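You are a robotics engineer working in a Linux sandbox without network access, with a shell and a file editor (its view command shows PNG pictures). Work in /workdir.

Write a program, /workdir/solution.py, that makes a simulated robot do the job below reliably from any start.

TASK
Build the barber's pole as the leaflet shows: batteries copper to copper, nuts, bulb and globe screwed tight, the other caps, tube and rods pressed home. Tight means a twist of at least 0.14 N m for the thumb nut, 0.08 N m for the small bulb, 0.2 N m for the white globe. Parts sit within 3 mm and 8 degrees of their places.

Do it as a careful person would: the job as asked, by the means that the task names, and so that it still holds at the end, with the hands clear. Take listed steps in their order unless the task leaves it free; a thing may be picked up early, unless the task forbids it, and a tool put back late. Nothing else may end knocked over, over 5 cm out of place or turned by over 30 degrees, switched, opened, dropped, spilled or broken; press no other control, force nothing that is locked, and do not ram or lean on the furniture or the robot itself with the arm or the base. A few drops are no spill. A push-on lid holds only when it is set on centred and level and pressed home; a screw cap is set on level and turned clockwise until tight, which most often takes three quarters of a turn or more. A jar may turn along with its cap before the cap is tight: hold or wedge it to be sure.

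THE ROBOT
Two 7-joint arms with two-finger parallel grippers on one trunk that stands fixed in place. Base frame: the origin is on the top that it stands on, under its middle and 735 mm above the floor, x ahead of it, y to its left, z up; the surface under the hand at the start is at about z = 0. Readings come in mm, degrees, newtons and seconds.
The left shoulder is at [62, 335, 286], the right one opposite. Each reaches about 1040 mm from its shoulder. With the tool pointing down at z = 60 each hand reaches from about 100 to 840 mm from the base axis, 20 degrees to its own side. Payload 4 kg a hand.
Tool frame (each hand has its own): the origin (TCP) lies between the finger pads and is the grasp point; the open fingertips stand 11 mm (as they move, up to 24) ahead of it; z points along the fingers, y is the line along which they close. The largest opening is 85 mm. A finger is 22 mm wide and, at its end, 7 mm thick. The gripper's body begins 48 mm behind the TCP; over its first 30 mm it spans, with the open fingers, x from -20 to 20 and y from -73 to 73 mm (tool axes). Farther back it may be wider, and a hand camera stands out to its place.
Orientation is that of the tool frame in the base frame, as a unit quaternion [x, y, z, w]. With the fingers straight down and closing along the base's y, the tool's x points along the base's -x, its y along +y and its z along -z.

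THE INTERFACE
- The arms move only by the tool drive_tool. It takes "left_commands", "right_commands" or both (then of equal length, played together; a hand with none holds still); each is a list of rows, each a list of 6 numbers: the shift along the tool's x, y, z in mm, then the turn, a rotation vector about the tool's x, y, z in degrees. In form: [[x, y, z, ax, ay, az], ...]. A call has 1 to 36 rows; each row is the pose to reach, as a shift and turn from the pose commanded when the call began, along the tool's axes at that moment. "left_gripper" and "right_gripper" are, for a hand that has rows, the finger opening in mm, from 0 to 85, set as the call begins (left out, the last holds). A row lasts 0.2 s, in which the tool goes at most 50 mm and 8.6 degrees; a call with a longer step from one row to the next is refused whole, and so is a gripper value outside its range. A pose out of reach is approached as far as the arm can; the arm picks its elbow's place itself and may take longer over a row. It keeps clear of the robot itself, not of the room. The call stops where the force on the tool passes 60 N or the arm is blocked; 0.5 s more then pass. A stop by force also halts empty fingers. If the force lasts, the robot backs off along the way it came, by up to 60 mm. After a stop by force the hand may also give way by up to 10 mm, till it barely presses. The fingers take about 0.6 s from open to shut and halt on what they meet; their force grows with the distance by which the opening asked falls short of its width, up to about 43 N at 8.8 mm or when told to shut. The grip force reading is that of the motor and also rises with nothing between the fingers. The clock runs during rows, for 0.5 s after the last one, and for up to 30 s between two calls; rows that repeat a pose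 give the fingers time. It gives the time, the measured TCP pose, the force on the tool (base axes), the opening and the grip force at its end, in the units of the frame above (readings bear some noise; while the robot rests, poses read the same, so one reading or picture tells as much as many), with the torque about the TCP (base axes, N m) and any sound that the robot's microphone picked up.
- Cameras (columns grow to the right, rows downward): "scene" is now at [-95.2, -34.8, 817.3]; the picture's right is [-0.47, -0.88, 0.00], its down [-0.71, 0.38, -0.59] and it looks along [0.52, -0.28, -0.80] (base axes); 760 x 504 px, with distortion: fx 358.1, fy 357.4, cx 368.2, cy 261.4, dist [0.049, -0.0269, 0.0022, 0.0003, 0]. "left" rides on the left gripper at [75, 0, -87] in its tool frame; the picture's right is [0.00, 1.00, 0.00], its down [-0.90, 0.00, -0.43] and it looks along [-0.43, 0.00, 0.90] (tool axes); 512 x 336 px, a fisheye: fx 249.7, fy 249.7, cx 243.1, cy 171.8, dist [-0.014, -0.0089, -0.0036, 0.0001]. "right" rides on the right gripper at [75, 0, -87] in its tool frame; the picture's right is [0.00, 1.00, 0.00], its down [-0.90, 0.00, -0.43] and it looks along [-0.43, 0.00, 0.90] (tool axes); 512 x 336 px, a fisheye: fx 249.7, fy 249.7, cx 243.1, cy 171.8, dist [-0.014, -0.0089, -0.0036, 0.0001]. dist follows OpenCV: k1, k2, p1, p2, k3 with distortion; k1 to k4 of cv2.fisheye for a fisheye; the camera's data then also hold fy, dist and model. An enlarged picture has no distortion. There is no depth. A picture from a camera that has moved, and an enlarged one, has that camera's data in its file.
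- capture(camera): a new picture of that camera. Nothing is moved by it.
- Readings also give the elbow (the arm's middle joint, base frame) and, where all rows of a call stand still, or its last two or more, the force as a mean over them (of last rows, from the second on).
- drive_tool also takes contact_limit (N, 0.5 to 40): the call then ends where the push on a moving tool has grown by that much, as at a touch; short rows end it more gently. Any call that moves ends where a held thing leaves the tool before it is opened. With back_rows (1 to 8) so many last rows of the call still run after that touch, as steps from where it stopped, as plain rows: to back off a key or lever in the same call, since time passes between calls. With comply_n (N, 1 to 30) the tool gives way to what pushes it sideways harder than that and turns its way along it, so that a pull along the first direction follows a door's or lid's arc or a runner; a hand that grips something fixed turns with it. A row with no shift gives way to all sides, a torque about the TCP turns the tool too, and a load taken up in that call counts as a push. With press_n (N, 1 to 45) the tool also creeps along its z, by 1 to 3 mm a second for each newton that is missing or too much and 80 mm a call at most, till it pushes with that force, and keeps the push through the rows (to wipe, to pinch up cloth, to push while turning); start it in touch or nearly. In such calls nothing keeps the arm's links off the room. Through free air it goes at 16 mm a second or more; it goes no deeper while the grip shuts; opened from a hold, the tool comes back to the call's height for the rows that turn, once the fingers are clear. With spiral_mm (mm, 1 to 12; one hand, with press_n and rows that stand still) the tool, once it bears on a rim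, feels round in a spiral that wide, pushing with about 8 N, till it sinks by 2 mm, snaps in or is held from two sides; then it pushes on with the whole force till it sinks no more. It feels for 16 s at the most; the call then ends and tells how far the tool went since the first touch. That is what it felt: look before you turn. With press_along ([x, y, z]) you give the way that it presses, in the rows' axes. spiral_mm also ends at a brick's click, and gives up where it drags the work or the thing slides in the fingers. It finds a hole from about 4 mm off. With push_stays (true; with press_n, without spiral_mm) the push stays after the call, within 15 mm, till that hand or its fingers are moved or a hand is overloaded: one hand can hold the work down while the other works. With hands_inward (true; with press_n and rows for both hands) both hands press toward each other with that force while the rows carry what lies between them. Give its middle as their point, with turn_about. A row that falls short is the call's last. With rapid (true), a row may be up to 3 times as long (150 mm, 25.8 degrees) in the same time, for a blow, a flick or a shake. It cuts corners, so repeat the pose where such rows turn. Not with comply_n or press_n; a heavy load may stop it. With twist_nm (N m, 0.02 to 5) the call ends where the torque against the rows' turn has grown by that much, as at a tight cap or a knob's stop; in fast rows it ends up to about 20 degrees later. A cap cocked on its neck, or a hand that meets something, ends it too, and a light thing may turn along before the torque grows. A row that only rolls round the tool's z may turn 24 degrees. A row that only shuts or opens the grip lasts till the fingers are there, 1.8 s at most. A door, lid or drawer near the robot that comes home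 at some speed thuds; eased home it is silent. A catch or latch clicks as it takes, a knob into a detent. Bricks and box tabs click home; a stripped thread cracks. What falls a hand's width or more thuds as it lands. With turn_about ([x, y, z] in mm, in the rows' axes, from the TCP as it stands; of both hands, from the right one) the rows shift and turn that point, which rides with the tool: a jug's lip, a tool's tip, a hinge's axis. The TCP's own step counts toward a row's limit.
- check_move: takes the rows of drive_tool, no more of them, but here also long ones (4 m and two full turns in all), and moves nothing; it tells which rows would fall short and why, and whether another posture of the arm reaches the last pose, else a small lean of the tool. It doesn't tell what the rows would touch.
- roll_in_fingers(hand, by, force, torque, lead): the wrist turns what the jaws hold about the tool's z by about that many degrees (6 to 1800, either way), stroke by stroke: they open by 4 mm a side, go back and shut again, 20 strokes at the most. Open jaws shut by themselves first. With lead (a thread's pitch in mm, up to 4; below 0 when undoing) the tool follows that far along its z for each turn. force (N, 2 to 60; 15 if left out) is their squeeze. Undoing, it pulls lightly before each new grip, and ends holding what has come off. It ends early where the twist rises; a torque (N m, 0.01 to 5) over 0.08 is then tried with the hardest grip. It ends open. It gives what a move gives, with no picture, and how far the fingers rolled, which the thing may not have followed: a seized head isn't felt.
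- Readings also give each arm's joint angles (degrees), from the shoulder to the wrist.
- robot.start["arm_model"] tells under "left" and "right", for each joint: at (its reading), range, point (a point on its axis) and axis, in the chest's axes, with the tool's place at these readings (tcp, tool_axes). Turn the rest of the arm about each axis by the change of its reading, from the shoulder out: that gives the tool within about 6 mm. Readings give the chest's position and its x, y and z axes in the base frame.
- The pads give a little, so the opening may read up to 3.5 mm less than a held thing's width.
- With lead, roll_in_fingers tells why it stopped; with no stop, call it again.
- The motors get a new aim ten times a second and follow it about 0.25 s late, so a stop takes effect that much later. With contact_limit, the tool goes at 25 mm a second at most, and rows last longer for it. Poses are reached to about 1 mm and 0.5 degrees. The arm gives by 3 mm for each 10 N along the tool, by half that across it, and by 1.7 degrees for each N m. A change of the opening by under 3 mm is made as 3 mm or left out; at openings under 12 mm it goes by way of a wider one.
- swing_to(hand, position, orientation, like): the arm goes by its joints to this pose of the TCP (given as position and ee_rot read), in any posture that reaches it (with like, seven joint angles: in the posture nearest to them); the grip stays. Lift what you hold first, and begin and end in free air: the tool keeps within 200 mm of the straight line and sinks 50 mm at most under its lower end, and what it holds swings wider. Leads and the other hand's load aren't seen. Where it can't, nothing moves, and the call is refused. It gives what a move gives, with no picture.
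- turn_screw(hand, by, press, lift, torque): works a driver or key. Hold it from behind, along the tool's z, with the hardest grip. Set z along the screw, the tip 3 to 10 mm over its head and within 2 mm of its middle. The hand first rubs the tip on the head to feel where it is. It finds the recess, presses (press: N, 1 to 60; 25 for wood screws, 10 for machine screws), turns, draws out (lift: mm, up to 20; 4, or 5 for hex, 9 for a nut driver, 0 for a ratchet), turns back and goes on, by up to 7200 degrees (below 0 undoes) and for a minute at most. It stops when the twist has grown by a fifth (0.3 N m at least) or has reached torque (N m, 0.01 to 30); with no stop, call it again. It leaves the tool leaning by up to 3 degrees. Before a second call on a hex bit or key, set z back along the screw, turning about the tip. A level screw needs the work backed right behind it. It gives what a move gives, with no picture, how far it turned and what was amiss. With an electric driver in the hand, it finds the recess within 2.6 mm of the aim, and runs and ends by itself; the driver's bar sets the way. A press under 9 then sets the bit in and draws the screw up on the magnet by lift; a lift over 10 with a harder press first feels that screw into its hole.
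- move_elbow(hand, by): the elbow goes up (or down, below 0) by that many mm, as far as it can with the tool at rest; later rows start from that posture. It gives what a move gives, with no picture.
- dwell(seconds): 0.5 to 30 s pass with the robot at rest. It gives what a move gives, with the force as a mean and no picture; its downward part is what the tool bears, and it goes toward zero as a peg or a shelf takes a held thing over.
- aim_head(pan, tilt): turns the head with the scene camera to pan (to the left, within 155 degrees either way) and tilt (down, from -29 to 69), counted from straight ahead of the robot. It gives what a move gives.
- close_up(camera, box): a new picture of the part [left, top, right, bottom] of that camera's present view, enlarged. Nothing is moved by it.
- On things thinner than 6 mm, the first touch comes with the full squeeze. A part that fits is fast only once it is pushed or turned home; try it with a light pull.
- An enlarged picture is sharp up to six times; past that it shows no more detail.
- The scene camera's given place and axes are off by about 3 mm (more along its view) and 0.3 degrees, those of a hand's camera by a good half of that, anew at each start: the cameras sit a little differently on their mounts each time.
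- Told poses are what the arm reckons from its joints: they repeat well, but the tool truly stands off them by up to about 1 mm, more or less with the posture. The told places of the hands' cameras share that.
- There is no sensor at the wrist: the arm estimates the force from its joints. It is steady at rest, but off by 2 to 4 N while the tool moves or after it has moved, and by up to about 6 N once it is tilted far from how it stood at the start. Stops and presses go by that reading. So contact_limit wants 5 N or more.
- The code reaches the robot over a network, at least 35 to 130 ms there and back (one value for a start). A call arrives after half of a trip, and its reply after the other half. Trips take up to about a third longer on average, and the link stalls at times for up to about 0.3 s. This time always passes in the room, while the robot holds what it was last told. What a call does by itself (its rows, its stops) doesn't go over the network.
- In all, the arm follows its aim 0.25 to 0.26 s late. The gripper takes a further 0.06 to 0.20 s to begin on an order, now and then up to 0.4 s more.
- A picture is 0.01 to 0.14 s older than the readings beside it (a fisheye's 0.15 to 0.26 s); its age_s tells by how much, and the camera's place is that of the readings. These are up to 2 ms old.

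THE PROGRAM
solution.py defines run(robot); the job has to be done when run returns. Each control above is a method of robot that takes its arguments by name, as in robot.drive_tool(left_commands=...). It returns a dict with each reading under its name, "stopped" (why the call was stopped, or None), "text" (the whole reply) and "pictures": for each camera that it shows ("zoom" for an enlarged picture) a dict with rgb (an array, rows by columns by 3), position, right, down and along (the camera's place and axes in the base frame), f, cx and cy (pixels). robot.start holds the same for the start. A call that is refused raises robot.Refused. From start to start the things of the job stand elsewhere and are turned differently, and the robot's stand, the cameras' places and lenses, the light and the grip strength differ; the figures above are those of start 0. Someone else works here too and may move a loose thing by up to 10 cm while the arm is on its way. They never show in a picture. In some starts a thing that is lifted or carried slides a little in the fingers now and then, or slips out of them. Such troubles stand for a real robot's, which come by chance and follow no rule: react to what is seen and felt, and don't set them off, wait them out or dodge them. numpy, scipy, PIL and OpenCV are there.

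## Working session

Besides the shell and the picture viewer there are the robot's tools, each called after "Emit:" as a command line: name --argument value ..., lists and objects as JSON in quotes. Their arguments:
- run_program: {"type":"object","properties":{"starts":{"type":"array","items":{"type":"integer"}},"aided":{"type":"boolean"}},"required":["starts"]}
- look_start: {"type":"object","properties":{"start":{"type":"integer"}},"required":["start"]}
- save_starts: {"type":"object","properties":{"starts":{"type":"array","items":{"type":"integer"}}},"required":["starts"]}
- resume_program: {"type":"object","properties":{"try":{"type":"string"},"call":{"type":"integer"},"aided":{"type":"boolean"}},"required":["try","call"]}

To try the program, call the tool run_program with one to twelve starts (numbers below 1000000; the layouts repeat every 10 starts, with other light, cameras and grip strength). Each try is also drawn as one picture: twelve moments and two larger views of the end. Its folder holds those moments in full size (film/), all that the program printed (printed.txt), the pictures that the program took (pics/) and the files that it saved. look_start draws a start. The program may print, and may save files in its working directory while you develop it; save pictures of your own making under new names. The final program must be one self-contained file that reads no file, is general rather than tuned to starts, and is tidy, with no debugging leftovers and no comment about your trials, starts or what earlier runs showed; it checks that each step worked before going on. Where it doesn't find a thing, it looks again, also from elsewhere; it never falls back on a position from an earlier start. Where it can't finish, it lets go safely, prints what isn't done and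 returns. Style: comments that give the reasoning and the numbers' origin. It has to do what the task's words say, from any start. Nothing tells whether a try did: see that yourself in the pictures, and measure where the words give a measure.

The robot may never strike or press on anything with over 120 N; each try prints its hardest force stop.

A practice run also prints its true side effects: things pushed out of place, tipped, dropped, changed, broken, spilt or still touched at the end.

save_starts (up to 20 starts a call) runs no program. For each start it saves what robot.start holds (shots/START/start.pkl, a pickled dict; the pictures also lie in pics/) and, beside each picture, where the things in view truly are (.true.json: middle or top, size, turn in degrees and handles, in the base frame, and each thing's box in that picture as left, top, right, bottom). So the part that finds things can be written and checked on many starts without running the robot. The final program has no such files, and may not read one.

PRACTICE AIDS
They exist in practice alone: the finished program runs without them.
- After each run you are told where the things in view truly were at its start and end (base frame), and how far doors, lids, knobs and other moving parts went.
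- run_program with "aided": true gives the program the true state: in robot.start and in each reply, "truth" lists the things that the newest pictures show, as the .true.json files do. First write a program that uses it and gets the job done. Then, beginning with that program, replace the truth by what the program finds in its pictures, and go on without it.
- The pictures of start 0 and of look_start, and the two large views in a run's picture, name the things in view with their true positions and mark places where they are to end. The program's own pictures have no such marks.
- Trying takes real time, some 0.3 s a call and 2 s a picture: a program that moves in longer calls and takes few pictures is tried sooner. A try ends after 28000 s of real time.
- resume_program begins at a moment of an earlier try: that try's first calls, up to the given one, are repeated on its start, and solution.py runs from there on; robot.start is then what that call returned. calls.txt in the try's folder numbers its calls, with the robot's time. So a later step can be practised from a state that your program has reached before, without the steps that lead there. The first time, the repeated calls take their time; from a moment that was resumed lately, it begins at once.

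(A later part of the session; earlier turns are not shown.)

```bash
cd /workdir; ls; ls src x dev; wc -l src/*; cat dev/mk.sh; cat x/full.py; cat dev/xlib.py
```

```text
__pycache__
dev
pics
runs
shots
solution.py
src
src_029
src_041
src_044
start0
x
dev:
M0.pkl
S.py
circ.py
fake.py
k1.py
k2.py
layouts.json
leaf.py
lg.sh
lib0.py
meas.py
mk.sh
mont.py
rz.py
sub.py
t1.py
t10.py
t11.py
t12.py
t13.py
t14.py
t15.py
t16.py
t17.py
t18.py
t19.py
t2.py
t20.py
t21.py
t22.py
t23.py
t24.py
t25.py
t26.py
t27.py
t28.py
t3.py
t4.py
t5.py
t6.py
t7.py
t8.py
t9.py
xlib.py

src:
a_base.py
b_arm.py
c_shapes.py
d_parts.py
e_vision.py
f_eyes.py
g_room.py
h_find.py
i_build.py

x:
e1.py
e10.py
e11.py
e12.py
e13.py
e14.py
e15.py
e16.py
e17.py
e18.py
e19.py
e2.py
e20.py
e21.py
e22.py
e23.py
e25.py
e26.py
e27.py
e28.py
e29.py
e3.py
e30.py
e4.py
e5.py
e6.py
e7.py
e8.py
e9.py
full.py
   63 src/a_base.py
  236 src/b_arm.py
  124 src/c_shapes.py
  143 src/d_parts.py
  272 src/e_vision.py
   32 src/f_eyes.py
  168 src/g_room.py
  173 src/h_find.py
  403 src/i_build.py
 1614 total
#!/bin/bash
# mk.sh experiment.py  -> solution.py
cd /workdir; cat src/[a-y]_*.py dev/xlib.py $1 > solution.py; python -m py_compile solution.py && wc -l solution.py
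def run(robot):
    b=Builder(Counted(robot))
    try:
        b.get_ready()
        for seat in SEATS:
            try: b.step(seat)
            except Trouble as x:
                thing=next(t for t in b.things if t.part is seat.part and not t.built)
                if not thing.seated: raise
                log('SKIP',x); thing.built=True
        b.move(shift(z=60)@b.arm.aim)
        log('DONE', b.arm.now['clock'])
    except Trouble as x:
        print('trouble',x); log('GAVE UP',x)


import pickle, json, time
class Counted:
    def __init__(s, robot):
        s._r=robot; s.n=0; s.start=robot.start; s.Refused=robot.Refused
        if 'right' not in s.start.get('pictures',{}):
            s.start=dict(s.start); s.start['pictures']=s.capture(camera='right')['pictures']
    def __getattr__(s, k):
        f=getattr(s._r,k)
        def g(**kw):
            r=f(**kw); s.n+=1; return r
        return g
def keep(v,name):
    pickle.dump(dict(position=v.told[:3,3], right=v.told[:3,0], down=v.told[:3,1], along=v.told[:3,2], f=v.focal, cx=v.centre[0], cy=v.centre[1], rgb=v.rgb),open(name+'.pkl','wb'))
LOG=open('log.txt','w')
def log(*a): print(*a,file=LOG,flush=True)
def tru(a,name,near=None):
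    ts=[t for t in a.now.get('truth',[]) if name in t['name']]
    if near is not None: ts=sorted(ts,key=lambda t:np.hypot(t['centre'][0]-near[0,3],t['centre'][1]-near[1,3]))[:1]
    return ' '.join('T(%d %d z%d y%d t%d)'%(*t['centre'][:2],t['foot_top_z'][0],t['yaw'],t['tilt']) for t in ts)
def snd(a): return [l for l in a.now['text'].split('\n') if not l.startswith(('left_','right_','chest','head','clock','right joints','left joints'))]
NAMES={KNOB:'switch cap',DISC:'disc',DRUM:'drum',TUBE:'tube',ROD:'rod',PLATE:'crown',HOLDER:'holder',BULB:'bulb',GLOBE:'globe',FINIAL:'finial',SIGN:'sign',NUT:'nut',COVER:'cover',MOTOR:'motor',BATTERY:'battery'}
def rep(a,held,goal,label):
    n=a.now; s=' | '.join(s.replace('the right tool went since the first touch','went').replace('(right hand)','')[:64] for s in snd(a) if 'changed by as much' not in s)
    log(' ',label,'#%d'%a.robot.n,(a.pose@held-goal)[:3,3].round(1),'F%.0f'%n['right_contact_force'][2],tru(a,rep.name,goal),s)
rep.name='zz'

def zoomtruth(b,thing):
    if thing.part is NUT: return
    r=b.arm.robot.close_up(camera='right',box=[215,150,275,215])
    log('    Z',' '.join('%s(%d %d z%d y%d t%d)'%(t['name'].split()[-1],*t['centre'][:2],t['foot_top_z'][0],t['yaw'],t['tilt']) for t in r.get('truth',[])), '|', ' '.join('%s(y%d t%d)'%(t['name'].split()[-1],t['yaw'],t['tilt']) for t in b.arm.now.get('truth',[]) if 'rod' in t['name'] or 'tube' in t['name']))

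class Top:
    """experiment helpers for the top of the pole"""
    def __init__(s,robot):
        s.b=Builder(Counted(robot)); s.arm=s.b.arm; s.place=s.arm.pose[:3,3].copy()
    def T(s,name):
        return next((t for t in s.arm.now.get('truth',[]) if name in t['name']),None)
    def st(s,tag):
        arm=s.arm; n=arm.now; ts=n.get('truth',[])
        log(tag,'#%d'%arm.robot.n,'Tz %.2f'%n['right_ft_torque'][2],'F %.0f %.0f %.0f'%tuple(arm.force),'p %.1f %.1f %.1f'%tuple(arm.pose[:3,3]-s.place),'w',arm.opening,'g',n['right_gripper_force'],
            'rods',*['%d'%t['tilt'] for t in ts if 'rod' in t['name']],
            ' '.join('%s(y%d t%d z%d)'%(t['name'].split()[-1][:2],t['yaw'],t['tilt'],t['foot_top_z'][0]) for t in ts if any(k in t['name'] for k in ('tube','crown','holder','bulb','globe')) and t['centre'][2]>100),n.get('heard',''),n['stopped'] or '',n.get('fingers rolled',''))
    def turnby(s,a,grip=None,dz=0,per=12,**kw):
        arm=s.arm; x,y,z=carry(inv(arm.aim),s.place+[0,0,dz]); k=math.ceil(abs(a)/per)
        rows=[[x,y,z,0,0,0]]*(2 if grip is not None else 0)+[[x,y,z,0,0,a*min(i+1,k)/k] for i in range(k+1)]
        arm.call('drive_tool',right_commands=rows,**({'right_gripper':grip} if grip is not None else {}),**kw)
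    def repress(s,top,opening,forces=(12,18,25,32)):
        """top: z of the spot"""
        arm=s.arm; arm.fingers(opening); back=arm.aim
        tool=upright(*s.place[:2],top,tilt_and_yaw(arm.aim)[1])@DOWN@shift(0,0,-tip_reach(0))
        arm.go(shift(z=20)@tool); arm.fingers(0); arm.go(shift(z=-4)@tool,step=3,contact_limit=6); s.st('  touch')
        for f in forces:
            s.b.press(f,rows=5); s.st('  press%d'%f)
        arm.go(shift(z=20)@tool,step=10); arm.fingers(opening); arm.go(back); arm.heard=''
def pure(s,a,grip=None,per=23.5,still=1,**kw):
    k=math.ceil(abs(a)/per)
    rows=[[0,0,0,0,0,0]]*(3 if grip is not None else 0)+[[0,0,0,0,0,a*min(i+1,k)/k] for i in range(k+still)]
    s.arm.call('drive_tool',right_commands=rows,**({'right_gripper':grip} if grip is not None else {}),**kw)
def side(s,P,bodies,h,half,screens=()):
    arm=s.arm; v=s.b.eyes.picture(carry(P,[0,0,h]),half); tool=arm.pose
    p,sc=fit(v,bodies,P,frame=level(tool),y=2.5,z=2,x=1.5,screens=screens)
    return carry(inv(tool),carry(p,[0,0,h])),sc,tool
def swing_of(arm):
    w=carry(arm.pose,[0,0,-WRIST_BACK])-SHOULDER; e=np.array(arm.now['right_elbow'])-SHOULDER
    w/=np.linalg.norm(w); up=np.array([0,0,1.])-w[2]*w; up/=np.linalg.norm(up)
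    return math.degrees(math.atan2(e@np.cross(up,w),e@up))
def jl(arm,tag=''):
    log(' J',tag,'#%d'%arm.robot.n,*np.int32(arm.pose[:3,3]),'roll %.0f'%wrist_roll(arm.pose),'swing %.0f'%swing_of(arm),'j',*np.int32(arm.now['right_joint angles']),'e',*np.int32(arm.now['right_elbow']),arm.now['stopped'] or '')
def top(arm,tag):
    n=arm.now; ts=n.get('truth',[])
    log(' ',tag,'#%d'%arm.robot.n,'Tz %.2f'%n['right_ft_torque'][2],'F %.0f %.0f %.0f'%tuple(arm.force),'p %.1f %.1f %.1f'%tuple(arm.pose[:3,3]),'w',arm.opening,'g',n['right_gripper_force'],'L %.0f %.0f %.0f T%.2f'%(*n['left_contact_force'],n['left_ft_torque'][2]),
        ' '.join('%s(y%d t%d z%d)'%(t['name'].split()[-1][:2],t['yaw'],t['tilt'],t['foot_top_z'][0]) for t in ts if any(k in t['name'] for k in ('tube','crown','holder','bulb','globe','finial')) and t['centre'][2]>100),n.get('heard',''),n['stopped'] or '')
def restore(robot,upto,foot=(435.6,-247.9,140.4),loose={GLOBE:(255,4,0),FINIAL:(338,58,0),SIGN:(215,138,126)},mount=(1.74,0.1,1.41,0.06,0.06,0.09)):
    b=Builder(Counted(robot)); b.eyes.mount=CAMERA@moving(*mount)
    f=Thing(FOOT,upright(*foot[:2],0,foot[2])); f.built=True; b.things=[f]
    for seat in SEATS[:upto]:
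        t=Thing(seat.part,b.built(seat.support)[0].pose@seat.place); t.built=t.seated=True; b.things.append(t)
    for p,(x,y,w) in loose.items():
        if not b.built(p): b.things.append(Thing(p,upright(x,y,p.rest,w)))
    return b
def lt(arm,tag,goal):
    n=arm.now; d=inv(goal)@arm.pose_of('left')
    log('  L',tag,'#%d'%arm.robot.n,'off',d[:3,3].round(1),rotvec(d).round(1),'F %.0f %.0f %.0f'%tuple(n['left_contact_force']),'T %.2f %.2f %.2f'%tuple(n['left_ft_torque']),'w',n['left_grip_width'],'j',*np.int32(n['left_joint angles']),n.get('heard',''),n['stopped'] or '')
```

```bash
cd /workdir; cat src/a_base.py src/b_arm.py
```

```text
"""Builds the barber's pole from its kit with the right arm.

Lengths are mm, angles degrees, forces N.  A pose is a 4 x 4 matrix in the base frame.
Every part has its own frame: the origin under its middle, z up as it stands on the table.
"""
import contextlib
import copy
import itertools
import math

import cv2
import numpy as np
from scipy.optimize import least_squares
from scipy.spatial.transform import Rotation


class Trouble(Exception):
    """A step did not work out."""


# ----------------------------------------------------------------------------- poses

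def shift(x=0.0, y=0.0, z=0.0):
    T = np.eye(4)
    T[:3, 3] = x, y, z
    return T


def turn(x=0.0, y=0.0, z=0.0):
    """A pose that only turns, by this rotation vector."""
    T = np.eye(4)
    T[:3, :3] = Rotation.from_rotvec([x, y, z], degrees=True).as_matrix()
    return T


def upright(x, y, z=0.0, yaw=0.0):
    return shift(x, y, z) @ turn(z=yaw)


def carry(T, points):
    return np.asarray(points, float) @ T[:3, :3].T + T[:3, 3]


def rotvec(T):
    return Rotation.from_matrix(T[:3, :3]).as_rotvec(degrees=True)


def yaw_of(T):
    return math.degrees(math.atan2(T[1, 0], T[0, 0]))


def wrap(angle, period=360.0):
    return (angle + period / 2) % period - period / 2


def apart(A, B):
    """Distance between two poses, seen from above."""
    return float(np.linalg.norm(A[:2, 3] - B[:2, 3]))


inv = np.linalg.inv
DOWN = turn(y=180)      # fingers straight down, the hand camera looking along the base's x


# ----------------------------------------------------------------------------- the arm

SHOULDER = np.array([62.0, -335.0, 286.0])
WRIST_BACK = 310.0      # TCP to the wrist's bend, from arm_model
ARM_SPAN = 735.0        # upper arm and forearm, from arm_model
CAMERA_PITCH = 25.5     # the hand camera looks inward by asin(0.43)
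CAMERA = shift(75, 0, -87) @ turn(y=-CAMERA_PITCH) @ turn(z=90)     # its axes: right, down, along


def bearing(T):
    """Direction from the shoulder to the wrist of a tool pose."""
    wrist = carry(T, [0, 0, -WRIST_BACK]) - SHOULDER
    return math.degrees(math.atan2(wrist[1], wrist[0]))


def tilt_and_yaw(T):
    """Splits a tool pose into a level rotation vector that leans it, and its yaw."""
    axis = np.cross([0, 0, -1.0], T[:3, 2])
    sine = np.linalg.norm(axis)
    tilt = axis / max(sine, 1e-9) * math.degrees(math.atan2(sine, -T[2, 2]))
    return tilt, yaw_of(turn(*-tilt) @ T @ DOWN)


def level(T):
    """The tool's pose without its lean."""
    return upright(*T[:3, 3], tilt_and_yaw(T)[1]) @ DOWN


def wrist_roll(T):
    """About what the last joint reads at this pose: with the elbow up it is the yaw counted
    from the arm's bearing, less 170 degrees."""
    return wrap(tilt_and_yaw(T)[1] - bearing(T) - 170)


def reachable(T, spare=1.0):
    """Whether the arm takes this pose with its elbow up and its joints off their ends.  Poses to
    work at keep the whole spare; poses on the way may use it up."""
    to_wrist = carry(T, [0, 0, -WRIST_BACK]) - SHOULDER
    span = np.linalg.norm(to_wrist)
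    if not 230 + 15 * spare < span < ARM_SPAN - 4 - 10 * spare or abs(wrist_roll(T)) > 160 - 15 * spare:
        return False
    # The forearm (314 mm) dips under the line to the wrist by the angle of the arm's triangle.
    dip = math.acos((span ** 2 + 314 ** 2 - 421 ** 2) / (2 * span * 314))
    slope = math.asin(to_wrist[2] / span) - dip
    out = to_wrist[:2] / np.linalg.norm(to_wrist[:2])
    forearm = np.r_[out * math.cos(slope), math.sin(slope)]
    if (to_wrist - 314 * forearm)[:2] @ out < -115 + 70 * spare:     # the elbow, toward the wall
        return False
    return math.degrees(math.acos(forearm @ T[:3, 2])) < 115 - 5 * spare     # the wrist bends 117 at most


def tip_reach(opening):
    """How far the fingertips stand ahead of the TCP: they swing on links of 57 mm."""
    return math.sqrt(57.15 ** 2 - (opening / 2 - 4.9) ** 2) - 32.0


def line(start, goal, step):
    """Poses from start to goal, gentle at both ends.  The yaw goes the way round that the
    last joint allows."""
    tilt0, yaw0 = tilt_and_yaw(start)
    tilt1, yaw1 = tilt_and_yaw(goal)
    about = wrist_roll(goal) - wrist_roll(start) + bearing(goal) - bearing(start)
    swing = about + wrap(yaw1 - yaw0 - about)
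    way = goal[:3, 3] - start[:3, 3]
    rows = max(np.linalg.norm(way) / step, math.hypot(swing, np.linalg.norm(tilt1 - tilt0)) / 8)
    speeds = np.ones(1 if rows < 0.3 else math.ceil(rows + 1))
    speeds[[0, -1]] = 0.5
    return [shift(*(start[:3, 3] + s * way)) @ turn(*(tilt0 + s * (tilt1 - tilt0)))
            @ turn(z=yaw0 + s * swing) @ DOWN for s in np.cumsum(speeds) / speeds.sum()]


def rows_from(start, poses):
    return [np.r_[T[:3, 3], rotvec(T)].tolist() for T in inv(start) @ np.array(poses)]


def camera_at(point, yaw, lean=0.0):
    """The tool pose that puts the hand camera at this point."""
    tool = turn(z=yaw) @ DOWN @ turn(y=lean)
    return shift(*(point - (tool @ CAMERA)[:3, 3])) @ tool


class Arm:
    """The right arm, moved by poses in the base frame."""

    def __init__(self, robot):
        self.robot = robot
        self.now = robot.start
        self.aim = self.pose        # the pose last commanded, from which rows count
        self.loose = 0              # push fits that have popped out and not snapped in again

    def call(self, name, **arguments):
        self.now = getattr(self.robot, name)(**arguments)
        self.aim = self.pose
        heard = str(self.now.get("heard"))
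        self.loose = max(self.loose + heard.count("pop") - heard.count("snap"), 0)
        if 'pop' in heard or 'crack' in heard or 'thud' in heard: log('   HEARD', heard, '#%d' % self.robot.n)
        return self.now["stopped"]

    def pose_of(self, hand):
        T = shift(*self.now[hand + "_position"])
        T[:3, :3] = Rotation.from_quat(self.now[hand + "_ee_rot"]).as_matrix()
        return T

    @property
    def pose(self):
        return self.pose_of("right")

    @property
    def opening(self):
        return self.now["right_grip_width"]

    @property
    def force(self):
        return np.array(self.now["right_contact_force"])

    def play(self, poses, grip=None, **options):
        """One call through these poses.  Returns why it was stopped, or None."""
        if grip is not None:
            options["right_gripper"] = float(np.clip(grip, 0, 85))
        stopped = self.call("drive_tool", right_commands=rows_from(self.aim, poses), **options)
        if not stopped and "press_n" not in options and "comply_n" not in options:
            # The arm ends 0.3 mm off its aim at random, and the aim that rows add up to drifts
            # as much: the middle of the two is the best guess.
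            off = inv(poses[-1]) @ self.pose
            if np.linalg.norm(off[:3, 3]) < 3:
                self.aim = poses[-1] @ shift(*off[:3, 3] / 2) @ turn(*rotvec(off) / 2)
        return stopped

    def go(self, *goals, step=45.0, grip=None, settle=False, **options):
        """Straight lines through the goals.  Returns why it was stopped, or None.  A picture needs
        the arm settled: it is 0.25 s old, and the arm then still stood up to 1.6 mm off."""
        poses, at = [], self.aim
        for goal in goals:
            poses += line(at, goal, step)
            at = goal
        poses += [at] * 3 * settle
        while poses:
            back = inv(self.aim)
            count = len(list(itertools.takewhile(
                lambda T: np.linalg.norm(rotvec(back @ T)) < 165, poses[:36])))
            stopped = self.play(poses[:count], grip=grip, **options)
            if stopped:
                return stopped
            poses, grip = poses[count:], None
            if poses:       # the arm has stopped a little off the line: rejoin it
                poses = line(self.aim, poses[0], step) + poses[1:]
        return None

    def roll(self, angle, grip=None, pitch=0.0, **options):
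        """Turns about the tool's axis, clockwise as seen from above, following a thread of this pitch.
        The last joint does 14 degrees a row; if asked for more, the whole arm swings round."""
        angles = np.linspace(0, angle, math.ceil(abs(angle) / 13) + 1)[1:].tolist()
        if grip is not None:
            angles, options["right_gripper"] = [0] * 3 + angles, grip       # time for the fingers
        return self.call("drive_tool", right_commands=[[0, 0, pitch * a / 360, 0, 0, a] for a in angles + [angle] * 2], **options)

    def nudge(self, angle, **options):
        """A small turn about the tool's axis.  Returns the twist then read, which scatters by 0.06 N m."""
        self.call("drive_tool", right_commands=[[0, 0, 0, 0, 0, angle]], **options)
        return self.now["right_ft_torque"][2]

    def pushing(self, force):
        """The options for a push straight down.  The arm gives outward by 0.05 mm for each newton,
        an eighth of what it gives upward, so the push is aimed that much toward the shoulder."""
        inward = (SHOULDER - self.aim[:3, 3])[:2]
        way = np.r_[0.12 * inward / np.linalg.norm(inward), -1]
        return {"press_n": force, "press_along": (way @ self.aim[:3, :3]).tolist()}

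    def lift_elbow(self):
        """The arm lets its elbow drift, and a wall stands close behind the shoulder."""
        wrist, elbow = carry(self.pose, [0, 0, -WRIST_BACK]) - SHOULDER, self.now["right_elbow"] - SHOULDER
        if abs(np.cross(wrist, elbow)[2]) > 60 * np.linalg.norm(wrist[:2]):
            self.call("move_elbow", hand="right", by=300)
            jl(self, 'lifted')

    def swing(self, goal):
        """Goes by the joints to this pose, into the elbow-up posture that all planning assumes."""
        like = [bearing(goal), 15, 0, 72, 0, 70, wrist_roll(goal)]
        return self.call("swing_to", hand="right", position=goal[:3, 3].tolist(), like=like,
                         orientation=Rotation.from_matrix(goal[:3, :3]).as_quat().tolist())

    def fingers(self, opening):
        self.play([self.aim], grip=opening)
        return self.opening



class LeftArm:
    """The left arm only steadies the pole.  Its hand lies level, one finger over the other, and its
    station is the wrist's bearing and reach from the shoulder, its height, and the fingers' heading."""

    SHOULDER = SHOULDER * [1, -1, 0]
    PARKED = np.array([55.0, 350, 250, 55])

    def __init__(self, arm):
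        self.arm, self.station = arm, self.PARKED

    def pose_at(self, station):
        azimuth, reach, z, heading = station
        wrist = self.SHOULDER + carry(turn(z=azimuth), [reach, 0, z])
        return upright(*wrist, heading) @ shift(x=WRIST_BACK) @ turn(y=90) @ turn(z=90)

    def station_at(self, point, heading, short):
        """The station that has the TCP this far short of the point."""
        x, y, z = point - carry(turn(z=heading), [WRIST_BACK + short, 0, 0]) - self.SHOULDER
        return np.array([math.degrees(math.atan2(y, x)), math.hypot(x, y), z, heading])

    def play(self, poses, **options):
        return self.arm.call("drive_tool", left_commands=rows_from(self.arm.pose_of("left"), poses), **options)

    def set_out(self):
        """Goes straight across to its own side, with the last joint turned away from its end,
        and there takes up the level posture."""
        start, parked = self.arm.pose_of("left"), self.pose_at(self.PARKED)
        way = np.array([330, 720, 380]) - start[:3, 3]
        self.play([shift(*(s * way)) @ start @ turn(z=-70 * s) for s in np.linspace(0, 1, 25)[1:]])
        self.arm.call("swing_to", hand="left", position=parked[:3, 3].tolist(), like=[-55, 50, 0, 127, 0, -88, -90],
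                      orientation=Rotation.from_matrix(parked[:3, :3]).as_quat().tolist())

    def go(self, goal, step=40.0, **options):
        """Sweeps round the shoulder to a station.  Returns why it was stopped, or None."""
        way = goal - self.station
        length = np.linalg.norm(way[1:3]) + math.radians(abs(way[0]) * 400 + abs(way[3]) * WRIST_BACK)
        shares = np.linspace(0, 1, math.ceil(length / step) + 2)[1:]
        for part in np.array_split(shares, math.ceil(len(shares) / 34)):
            poses = [self.pose_at(self.station + s * way) for s in part]
            stopped = self.play(poses + poses[-1:], **options)
            if stopped:
                break
        self.station = self.station_at(self.arm.pose_of("left")[:3, 3], self.station[3] + part[-1] * way[3], 0)
        return stopped

    def fingers(self, opening):
        self.arm.call("drive_tool", left_commands=[[0] * 6], left_gripper=opening)
        return self.arm.now["left_grip_width"]
```

```bash
cd /workdir; cat src/c_shapes.py src/d_parts.py
```

```text
# ----------------------------------------------------------------------------- shapes

class Body:
    def moved(self, by):
        body = copy.copy(self)
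        body.at, body.middle = by @ self.at, carry(by, self.middle)
        return body


class Lathe(Body):
    """A turned body.  The profile is a closed line of (radius, height) that runs out along
    the underside, up the outside and back in."""

    def __init__(self, profile, at=None):
        self.profile = np.array(profile, float)
        self.at = np.eye(4) if at is None else at
        self.low = self.profile[:, 1].min()
        self.middle = carry(self.at, [0, 0, self.profile[:, 1].mean()])
        cells = np.round((self.profile - [0, self.low]) * 8).astype(np.int32) + 1
        self.section = cv2.fillPoly(np.zeros(cells.max(0)[::-1] + 2, np.uint8), [cells], 1)

    def inside(self, points):
        local = carry(inv(self.at), points)
        rows, columns = self.section.shape
        row = np.clip((local[..., 2] - self.low) * 8 + 1.5, 0, rows - 1).astype(int)
        column = np.minimum(np.hypot(local[..., 0], local[..., 1]) * 8 + 1.5, columns - 1).astype(int)
        return self.section[row, column] > 0

    def surface(self, spacing):
        """Points all over it."""
        rings = np.vstack([np.linspace(a, b, math.ceil(np.linalg.norm(b - a) / spacing), endpoint=False)
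                           for a, b in zip(self.profile, np.roll(self.profile, -1, 0))])
        return carry(self.at, [(r * math.cos(a), r * math.sin(a), z) for r, z in rings
                               for a in np.linspace(0, 2 * np.pi, math.ceil(6.3 * r / spacing) + 3, endpoint=False)])

    def edges(self, eye, spacing):
        """Points and directions of its corners and of its outline as seen from the eye."""
        eye = carry(inv(self.at), eye)
        sides = np.roll(self.profile, -1, 0) - self.profile
        normals = sides[:, ::-1] * [1, -1] / np.linalg.norm(sides, axis=1)[:, None]
        found = []
        for (r, z), side, normal, before in zip(self.profile, sides, normals, np.roll(normals, 1, 0)):
            if r > 0:
                angle = np.linspace(0, 2 * np.pi, int(np.clip(6.3 * r / spacing, 12, 90)), endpoint=False)
                c, s = np.cos(angle), np.sin(angle)
                sight = np.c_[eye[0] * c + eye[1] * s - r, np.full(len(c), eye[2] - z)]
                front, front_before = sight @ normal > 0, sight @ before > 0
                sharp = normal @ before < 0.87      # a bend under 30 degrees shows no line
                shown = (front != front_before) | (sharp & front)
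                found.append(np.c_[r * c, r * s, z + 0 * c, -s, c, 0 * c][shown])
            lean = normal[0] * math.hypot(eye[0], eye[1])
            grazing = (normal[0] * r - normal[1] * (eye[2] - z)) / lean if lean > 1e-6 else 2
            if abs(grazing) < 1:
                count = int(np.clip(np.linalg.norm(side) / spacing, 1, 30))
                along = [r, z] + np.outer((np.arange(count) + 0.5) / count, side)
                for sign in (-1, 1):
                    angle = math.atan2(eye[1], eye[0]) + sign * math.acos(grazing)
                    lift = np.array([[math.cos(angle), math.sin(angle), 0], [0, 0, 1]])
                    found.append(np.c_[along @ lift, np.tile(side @ lift, (count, 1))])
        found = np.vstack(found)
        return carry(self.at, found[:, :3]), found[:, 3:] @ self.at[:3, :3].T


class Block(Body):
    """A box, given by two opposite corners."""

    def __init__(self, low, high, at=None):
        self.corners = np.array([low, high], float)
        self.at = np.eye(4) if at is None else at
        self.middle = carry(self.at, self.corners.mean(axis=0))

    def inside(self, points):
        local = carry(inv(self.at), points)
        return np.all((local > self.corners[0]) & (local < self.corners[1]), axis=-1)

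    def surface(self, spacing):
        ticks = [np.linspace(low, high, math.ceil((high - low) / spacing) + 1) for low, high in self.corners.T]
        return carry(self.at, list(itertools.product(*ticks)))

    def edges(self, eye, spacing):
        eye = carry(inv(self.at), eye)
        front = [eye < self.corners[0], eye > self.corners[1]]
        found = [np.zeros((0, 6))]
        for axis, i, j in itertools.product(range(3), (0, 1), (0, 1)):
            a, b = (axis + 1) % 3, (axis + 2) % 3
            low, high = self.corners[:, axis]
            if front[i][a] or front[j][b]:
                count = int(np.clip((high - low) / spacing, 1, 30))
                edge = np.zeros((count, 6))
                edge[:, axis] = low + (high - low) * (np.arange(count) + 1) / (count + 1)
                edge[:, a], edge[:, b], edge[:, 3 + axis] = self.corners[i, a], self.corners[j, b], 1
                found.append(edge)
        found = np.vstack(found)
        return carry(self.at, found[:, :3]), found[:, 3:] @ self.at[:3, :3].T


def post(radius, low, high, x=0.0, y=0.0, bore=0.0):
    return Lathe([(bore, low), (radius, low), (radius, high), (bore, high)], shift(x, y))


def hidden(points, eye, bodies):
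    """Which points lie behind one of the bodies.  The first 1.5 mm of a ray are left out, as
    it sets out from a surface; its steps grow, since only near things are thin."""
    toward = eye - points
    toward /= np.linalg.norm(toward, axis=1)[:, None]
    rays = points[:, None] + toward[:, None] * np.geomspace(1.5, 120, 40)[:, None]
    behind = np.zeros(len(points), bool)
    for body in bodies:
        behind |= body.inside(rays).any(axis=1)
    return behind


def seen_edges(bodies, eye, spacing, screens=()):
    """The edges of the bodies that neither they nor the screens hide from the eye."""
    points, directions = map(np.vstack, zip(*(body.edges(eye, spacing) for body in bodies)))
    directions /= np.linalg.norm(directions, axis=1)[:, None]
    # Set out from just beside the edge, on either side: an outline is hidden on one side only.
    beside = np.cross(directions, eye - points)
    beside *= 0.3 / (np.linalg.norm(beside, axis=1)[:, None] + 1e-9)
    everything = list(bodies) + list(screens)
    shown = ~(hidden(points + beside, eye, everything) & hidden(points - beside, eye, everything))
    return points[shown], directions[shown]


# ----------------------------------------------------------------------------- the kit
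# Shapes were measured in enlarged pictures of the parts, to about 0.3 mm.

def band(inner, outer, z):
    """Points that cover a ring."""
    return np.array([(r * math.cos(a), r * math.sin(a), z) for r in np.linspace(inner, outer, 3)
                     for a in np.linspace(0, 2 * np.pi, 20, endpoint=False)])


def strip(x0, x1, y0, y1, z):
    return np.array([(x, y, z) for x in np.linspace(x0, x1, 8) for y in np.linspace(y0, y1, 4)])


class Part:
    """bodies: its shape, the main body first.  level: the height of its plainest outline from
    above.  patches: its colours.  period: the turn after which it looks the same (0: any).
    rest: how high it stands over the table as laid out."""

    def __init__(self, name, bodies, level, patches, period=0, rest=0.0, is_round=True):
        self.name, self.bodies, self.patches = name, bodies, patches
        self.level, self.period, self.rest, self.round = level + rest, period, rest, is_round
        points, directions = seen_edges(bodies[:1] if is_round else bodies, np.array([0, 0, 2000.0]), 1.5)
        near = (abs(points[:, 2] - level) < 14) & (abs(directions[:, 2]) < 0.5)
        self.outline = points[near], directions[near]
        self.radius = np.hypot(*points[:, :2].T).max()
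        self.cloud = np.vstack([body.surface(9) for body in bodies])
        self.box = self.cloud.min(axis=0), self.cloud.max(axis=0)
        self.height = self.box[1][2]


STUD_X, BAY_Y, SOCKET_XY, PIN_Y, SLOT_Y = 64.0, 42.0, 32.5, 64.0, -64.0
FLOOR_Z, DECK_Z = 12.0, 32.7        # the tops of the foot's plate and of the cover
CORNERS = [(x * SOCKET_XY, y * SOCKET_XY) for x, y in ((1, 1), (-1, 1), (-1, -1), (1, -1))]

FOOT = Part("iron foot", [Lathe([(0, 0), (88, 0), (88, 10), (86, FLOOR_Z), (0, FLOOR_Z)])]
            + [Lathe([(0, 12), (7, 12), (7, 42), (3, 42), (3, 57.5), (2, 59), (0, 59)], shift(x)) for x in (-STUD_X, STUD_X)]
            + [Block((x - 1.3, y - 7, 12), (x + 1.3, y + 7, 29.5)) for x in (-27, 27) for y in (-BAY_Y, BAY_Y)],
            12, [("dark", band(20, 80, 12))], period=180)
COVER = Part("red cover", [Lathe([(5.6, 30), (85, 0), (85, 28), (84, 31), (81, DECK_Z), (26, DECK_Z), (26, 46),
                                  (23, 46), (23, DECK_Z), (5.6, DECK_Z)])]
             + [post(8.3, DECK_Z, 42, x, y, bore=5.2) for x, y in CORNERS]
             + [post(3.8, DECK_Z - 0.1, DECK_Z + 0.1, x) for x in (-STUD_X, STUD_X)] + [post(2.1, DECK_Z, 42, 0, PIN_Y)]
             + [Block((-21.5, SLOT_Y + y - 1.3, DECK_Z), (21.5, SLOT_Y + y + 1.3, 42)) for y in (-4.3, 4.3)],
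             DECK_Z, [("red", band(56, 78, DECK_Z))], period=360)
BATTERY = Part("battery", [Lathe([(0, -25), (12, -25), (12.9, -24), (12.9, 8.5), (13, 8.5), (13, 22.5), (12, 23.5), (3, 23.5), (3, 25), (0, 25)], shift(z=13) @ turn(y=90))], 13,
               [("blue", strip(-20, 4, -9, 9, 20)), ("copper", strip(12, 21, -9, 9, 20))], period=360, rest=6, is_round=False)
MOTOR = Part("motor", [Lathe([(0, 12), (16.5, 12), (16.5, 21.5), (16, 22), (5, 22), (5, 24), (3, 24), (3, 46.5), (2, 48), (0, 48)]),
                       Block((-19.8, -16.8, 0.6), (19.8, 16.8, 11.4))],
             22, [("grey", band(7, 14, 22))], period=180)
NUT = Part("thumb nut", [post(10.5, 0, 14, bore=3.4)], 14, [("brass gleam", band(5.5, 8.5, 14)), ("hole", band(0, 0.8, 14))])
KNOB = Part("switch cap", [Lathe([(0, 0), (9.5, 0), (9.5, 15), (8.6, 16), (0, 16)])], 15, [("dark", band(0, 7, 16)), ("wood", band(17, 19, 0))])
DISC = Part("drive disc", [Lathe([(0, 0), (21.5, 0), (21.5, 4), (18.6, 4), (18.6, 8), (16.6, 10), (8, 10), (8, 29), (7.3, 30), (0, 30)])], 4,
            [("dark", band(3, 16, 12))])
DRUM = Part("striped drum", [post(21.2, 0, 140, bore=19)], 140, [("white", band(19.7, 20.3, 140))])
TUBE = Part("clear tube", [post(29.4, 0, 160, bore=26.7)], 160, [("glass", band(27.8, 28.7, 160))])
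ROD = Part("guard rod", [Lathe([(0, 0), (5, 0), (5, 160), (3.5, 160), (3.5, 169), (1.5, 172), (0, 172)])], 160,
           [("steel", band(1, 4, 163)), ("wood", band(10, 13, 160))], rest=6)
ROD_TOP = [Lathe([(0, 150), (5, 150), *ROD.bodies[0].profile[2:]])]      # what shows of it over the fingers
PLATE = Part("blue top plate", [Lathe([(0, 0), (26.5, 0), (26.5, 7), (56, 7), (56, 10.5), (55, 12), (25.5, 12), (25.5, 23.5), (18.3, 23.5), (18.3, 32.3),
                                       (13.5, 32.3), (13.5, 12), (0, 12)])]
             + [post(4.3, 11.9, 12.1, x, y) for x, y in CORNERS], 12, [("blue", band(32, 52, 12))], period=90)
HOLDER = Part("lamp holder", [Lathe([(0, 0), (13, 0), (13, 32), (12.4, 32.8), (7.1, 32.8), (7.1, 21.5), (0, 21.5)])], 32, [("white", band(8.5, 11.5, 33))])
BULB = Part("bulb", [Lathe([(0, 0), (6.5, 0), (6.5, 12), (11.6, 21), (11.5, 36), (4, 44), (0, 44)])], 33,
            [("yellow", band(1, 9, 40))], rest=3)
GLOBE = Part("white globe", [Lathe([(0, 0), (22.7, 0)] + [(30.1 * math.cos(a), 31 + 30.1 * math.sin(a)) for a in np.radians(np.arange(-41, 86, 14))]
                                   + [(3, 61.1), (3, 67.5), (2.1, 69), (0, 69)])], 31, [("white", band(10, 22, 52))])
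FINIAL = Part("brass finial", [Lathe([(0, 0), (7, 0), (7, 7.5), (5, 10.5), (8.9, 15), (8.9, 19.5), (1, 27.8), (0, 27.8)])], 19,
              [("brass", band(1, 7, 22))])
SIGN = Part("sign", [Block((-29.7, -2.5, 10), (29.7, 2.5, 40))], 40, [("white", strip(-26, 26, -0.8, 0.8, 40)), ("wood", band(38, 42, 20))],
            period=180, rest=5.5, is_round=False)

KIT = {FOOT: 1, BATTERY: 2, MOTOR: 1, COVER: 1, NUT: 2, KNOB: 1, DISC: 1, DRUM: 1, TUBE: 1, ROD: 4,
       PLATE: 1, HOLDER: 1, BULB: 1, GLOBE: 1, FINIAL: 1, SIGN: 1}


class Hold:
    """How a part is taken.  tips: the height on the part down to which the fingertips go.
    width: the part's width there.  yaws: the tool's yaws on the part (None: any).  squeeze:
    by how much the fingers are told to shut past the width (None: all the way).  draw: how
    deep it stands in its wooden holder.  aside: how far from the middle of the pads it lies."""

    def __init__(self, tips, width, yaws=None, squeeze=None, spare=14.0, draw=0.0, aside=0.0):
        self.tips, self.width, self.yaws, self.draw, self.aside = tips, width, yaws, draw, aside
        self.shut = 0.0 if squeeze is None else width - squeeze
        self.open = width + spare


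HOLDS = {
    BATTERY: Hold(5, 25.8, (0, 180), spare=10),         # the other battery lies 26 mm off
    MOTOR: Hold(13, 33, (90, 270)),                     # the fingers stay clear of the batteries
    COVER: Hold(DECK_Z + 2, 52, (0, 90, 180, 270)),     # by its ring, between the sockets
    NUT: Hold(2.5, 20.5),
    KNOB: Hold(3, 19.5),
    DISC: Hold(14, 16),                                 # the fingertips stay over the cover's ring
    DRUM: Hold(108, 42, squeeze=4),                     # card
    TUBE: Hold(128, 58.8),
    ROD: Hold(133, 10, spare=10, draw=28, aside=-4),    # aside, as the fingers pass close by the tube
    PLATE: Hold(14, 51, (0, 90, 180, 270)),             # by its lower boss, between the rods' tips
    HOLDER: Hold(23, 26),                               # the rest of it goes into the plate
    BULB: Hold(19, 23, draw=12),
    GLOBE: Hold(19, 60, spare=16),
    FINIAL: Hold(7, 17.8),
    SIGN: Hold(20, 60, (90, 270), spare=12, draw=12),
}


class Seat:
    """Where a part goes: at place on its support.  rim: how high over its place it stands if it
    misses.  clear: how high it has to be brought in.  snaps: it is a push fit.  thread: its
    pitch, the turns that it takes, and the twist in N m to which it is tightened.  marks: what
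    the place is found by, if not by the support's own shape."""

    def __init__(self, part, support, place, rim, clear=0.0, rests=0.0, snaps=False, thread=None, marks=None):
        self.part, self.support, self.place, self.snaps, self.thread = part, support, place, snaps, thread
        self.rim, self.clear, self.marks = rim, max(rim, clear), marks
        self.on_top = support in (PLATE, HOLDER, GLOBE)
        self.feels = part in (BATTERY, MOTOR, COVER, NUT, KNOB, DISC)
        self.rests = rests or (thread[0] * thread[1] if thread else 1.0 if snaps else 0.0)


CAGE = [post(29.4, DECK_Z + 150, DECK_Z + 160, bore=26.7)] + [
    Lathe(ROD.bodies[0].profile, shift(x, y, DECK_Z)) for x, y in CORNERS]

# The leaflet's steps.  The bay at +y has its copper contact at +x, and so has a battery its copper end.
SEATS = [
    *(Seat(BATTERY, FOOT, turn(z=yaw) @ shift(0, BAY_Y, FLOOR_Z), 18) for yaw in (180, 0)),
    Seat(MOTOR, FOOT, shift(z=FLOOR_Z), 7),
    Seat(COVER, FOOT, shift(z=13.3), 17, clear=47, marks=FOOT.bodies[1:3]),
    *(Seat(NUT, FOOT, shift(x, 0, 46), 13, thread=(1.0, 6.05, 0.2), marks=[stud])
      for x, stud in zip((-STUD_X, STUD_X), FOOT.bodies[1:3])),
    Seat(KNOB, COVER, shift(0, PIN_Y, DECK_Z), 10, snaps=True, marks=COVER.bodies[7:8]),
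    Seat(DISC, MOTOR, shift(z=39), 9, snaps=True, marks=MOTOR.bodies[:1]),
    Seat(DRUM, DISC, shift(z=4), 6, clear=26, marks=DISC.bodies),
    Seat(TUBE, COVER, shift(z=DECK_Z), 14, clear=150, snaps=True),
    *(Seat(ROD, COVER, shift(x, y, DECK_Z), 10, snaps=True) for x, y in CORNERS),
    Seat(PLATE, COVER, shift(z=DECK_Z + 153), 12, clear=19, snaps=True, marks=CAGE),
    Seat(HOLDER, PLATE, shift(z=12), 21, rests=13, snaps=True),
    Seat(BULB, HOLDER, shift(z=20.5), 13, thread=(2.5, 3.0, 0.13), marks=HOLDER.bodies),
    Seat(GLOBE, PLATE, shift(z=24), 9, clear=55, thread=(3.0, 2.0, 0.28)),
    Seat(FINIAL, GLOBE, shift(z=61), 8, snaps=True, marks=GLOBE.bodies),
    Seat(SIGN, COVER, shift(0, SLOT_Y, DECK_Z), 10, marks=COVER.bodies[8:]),
]
```

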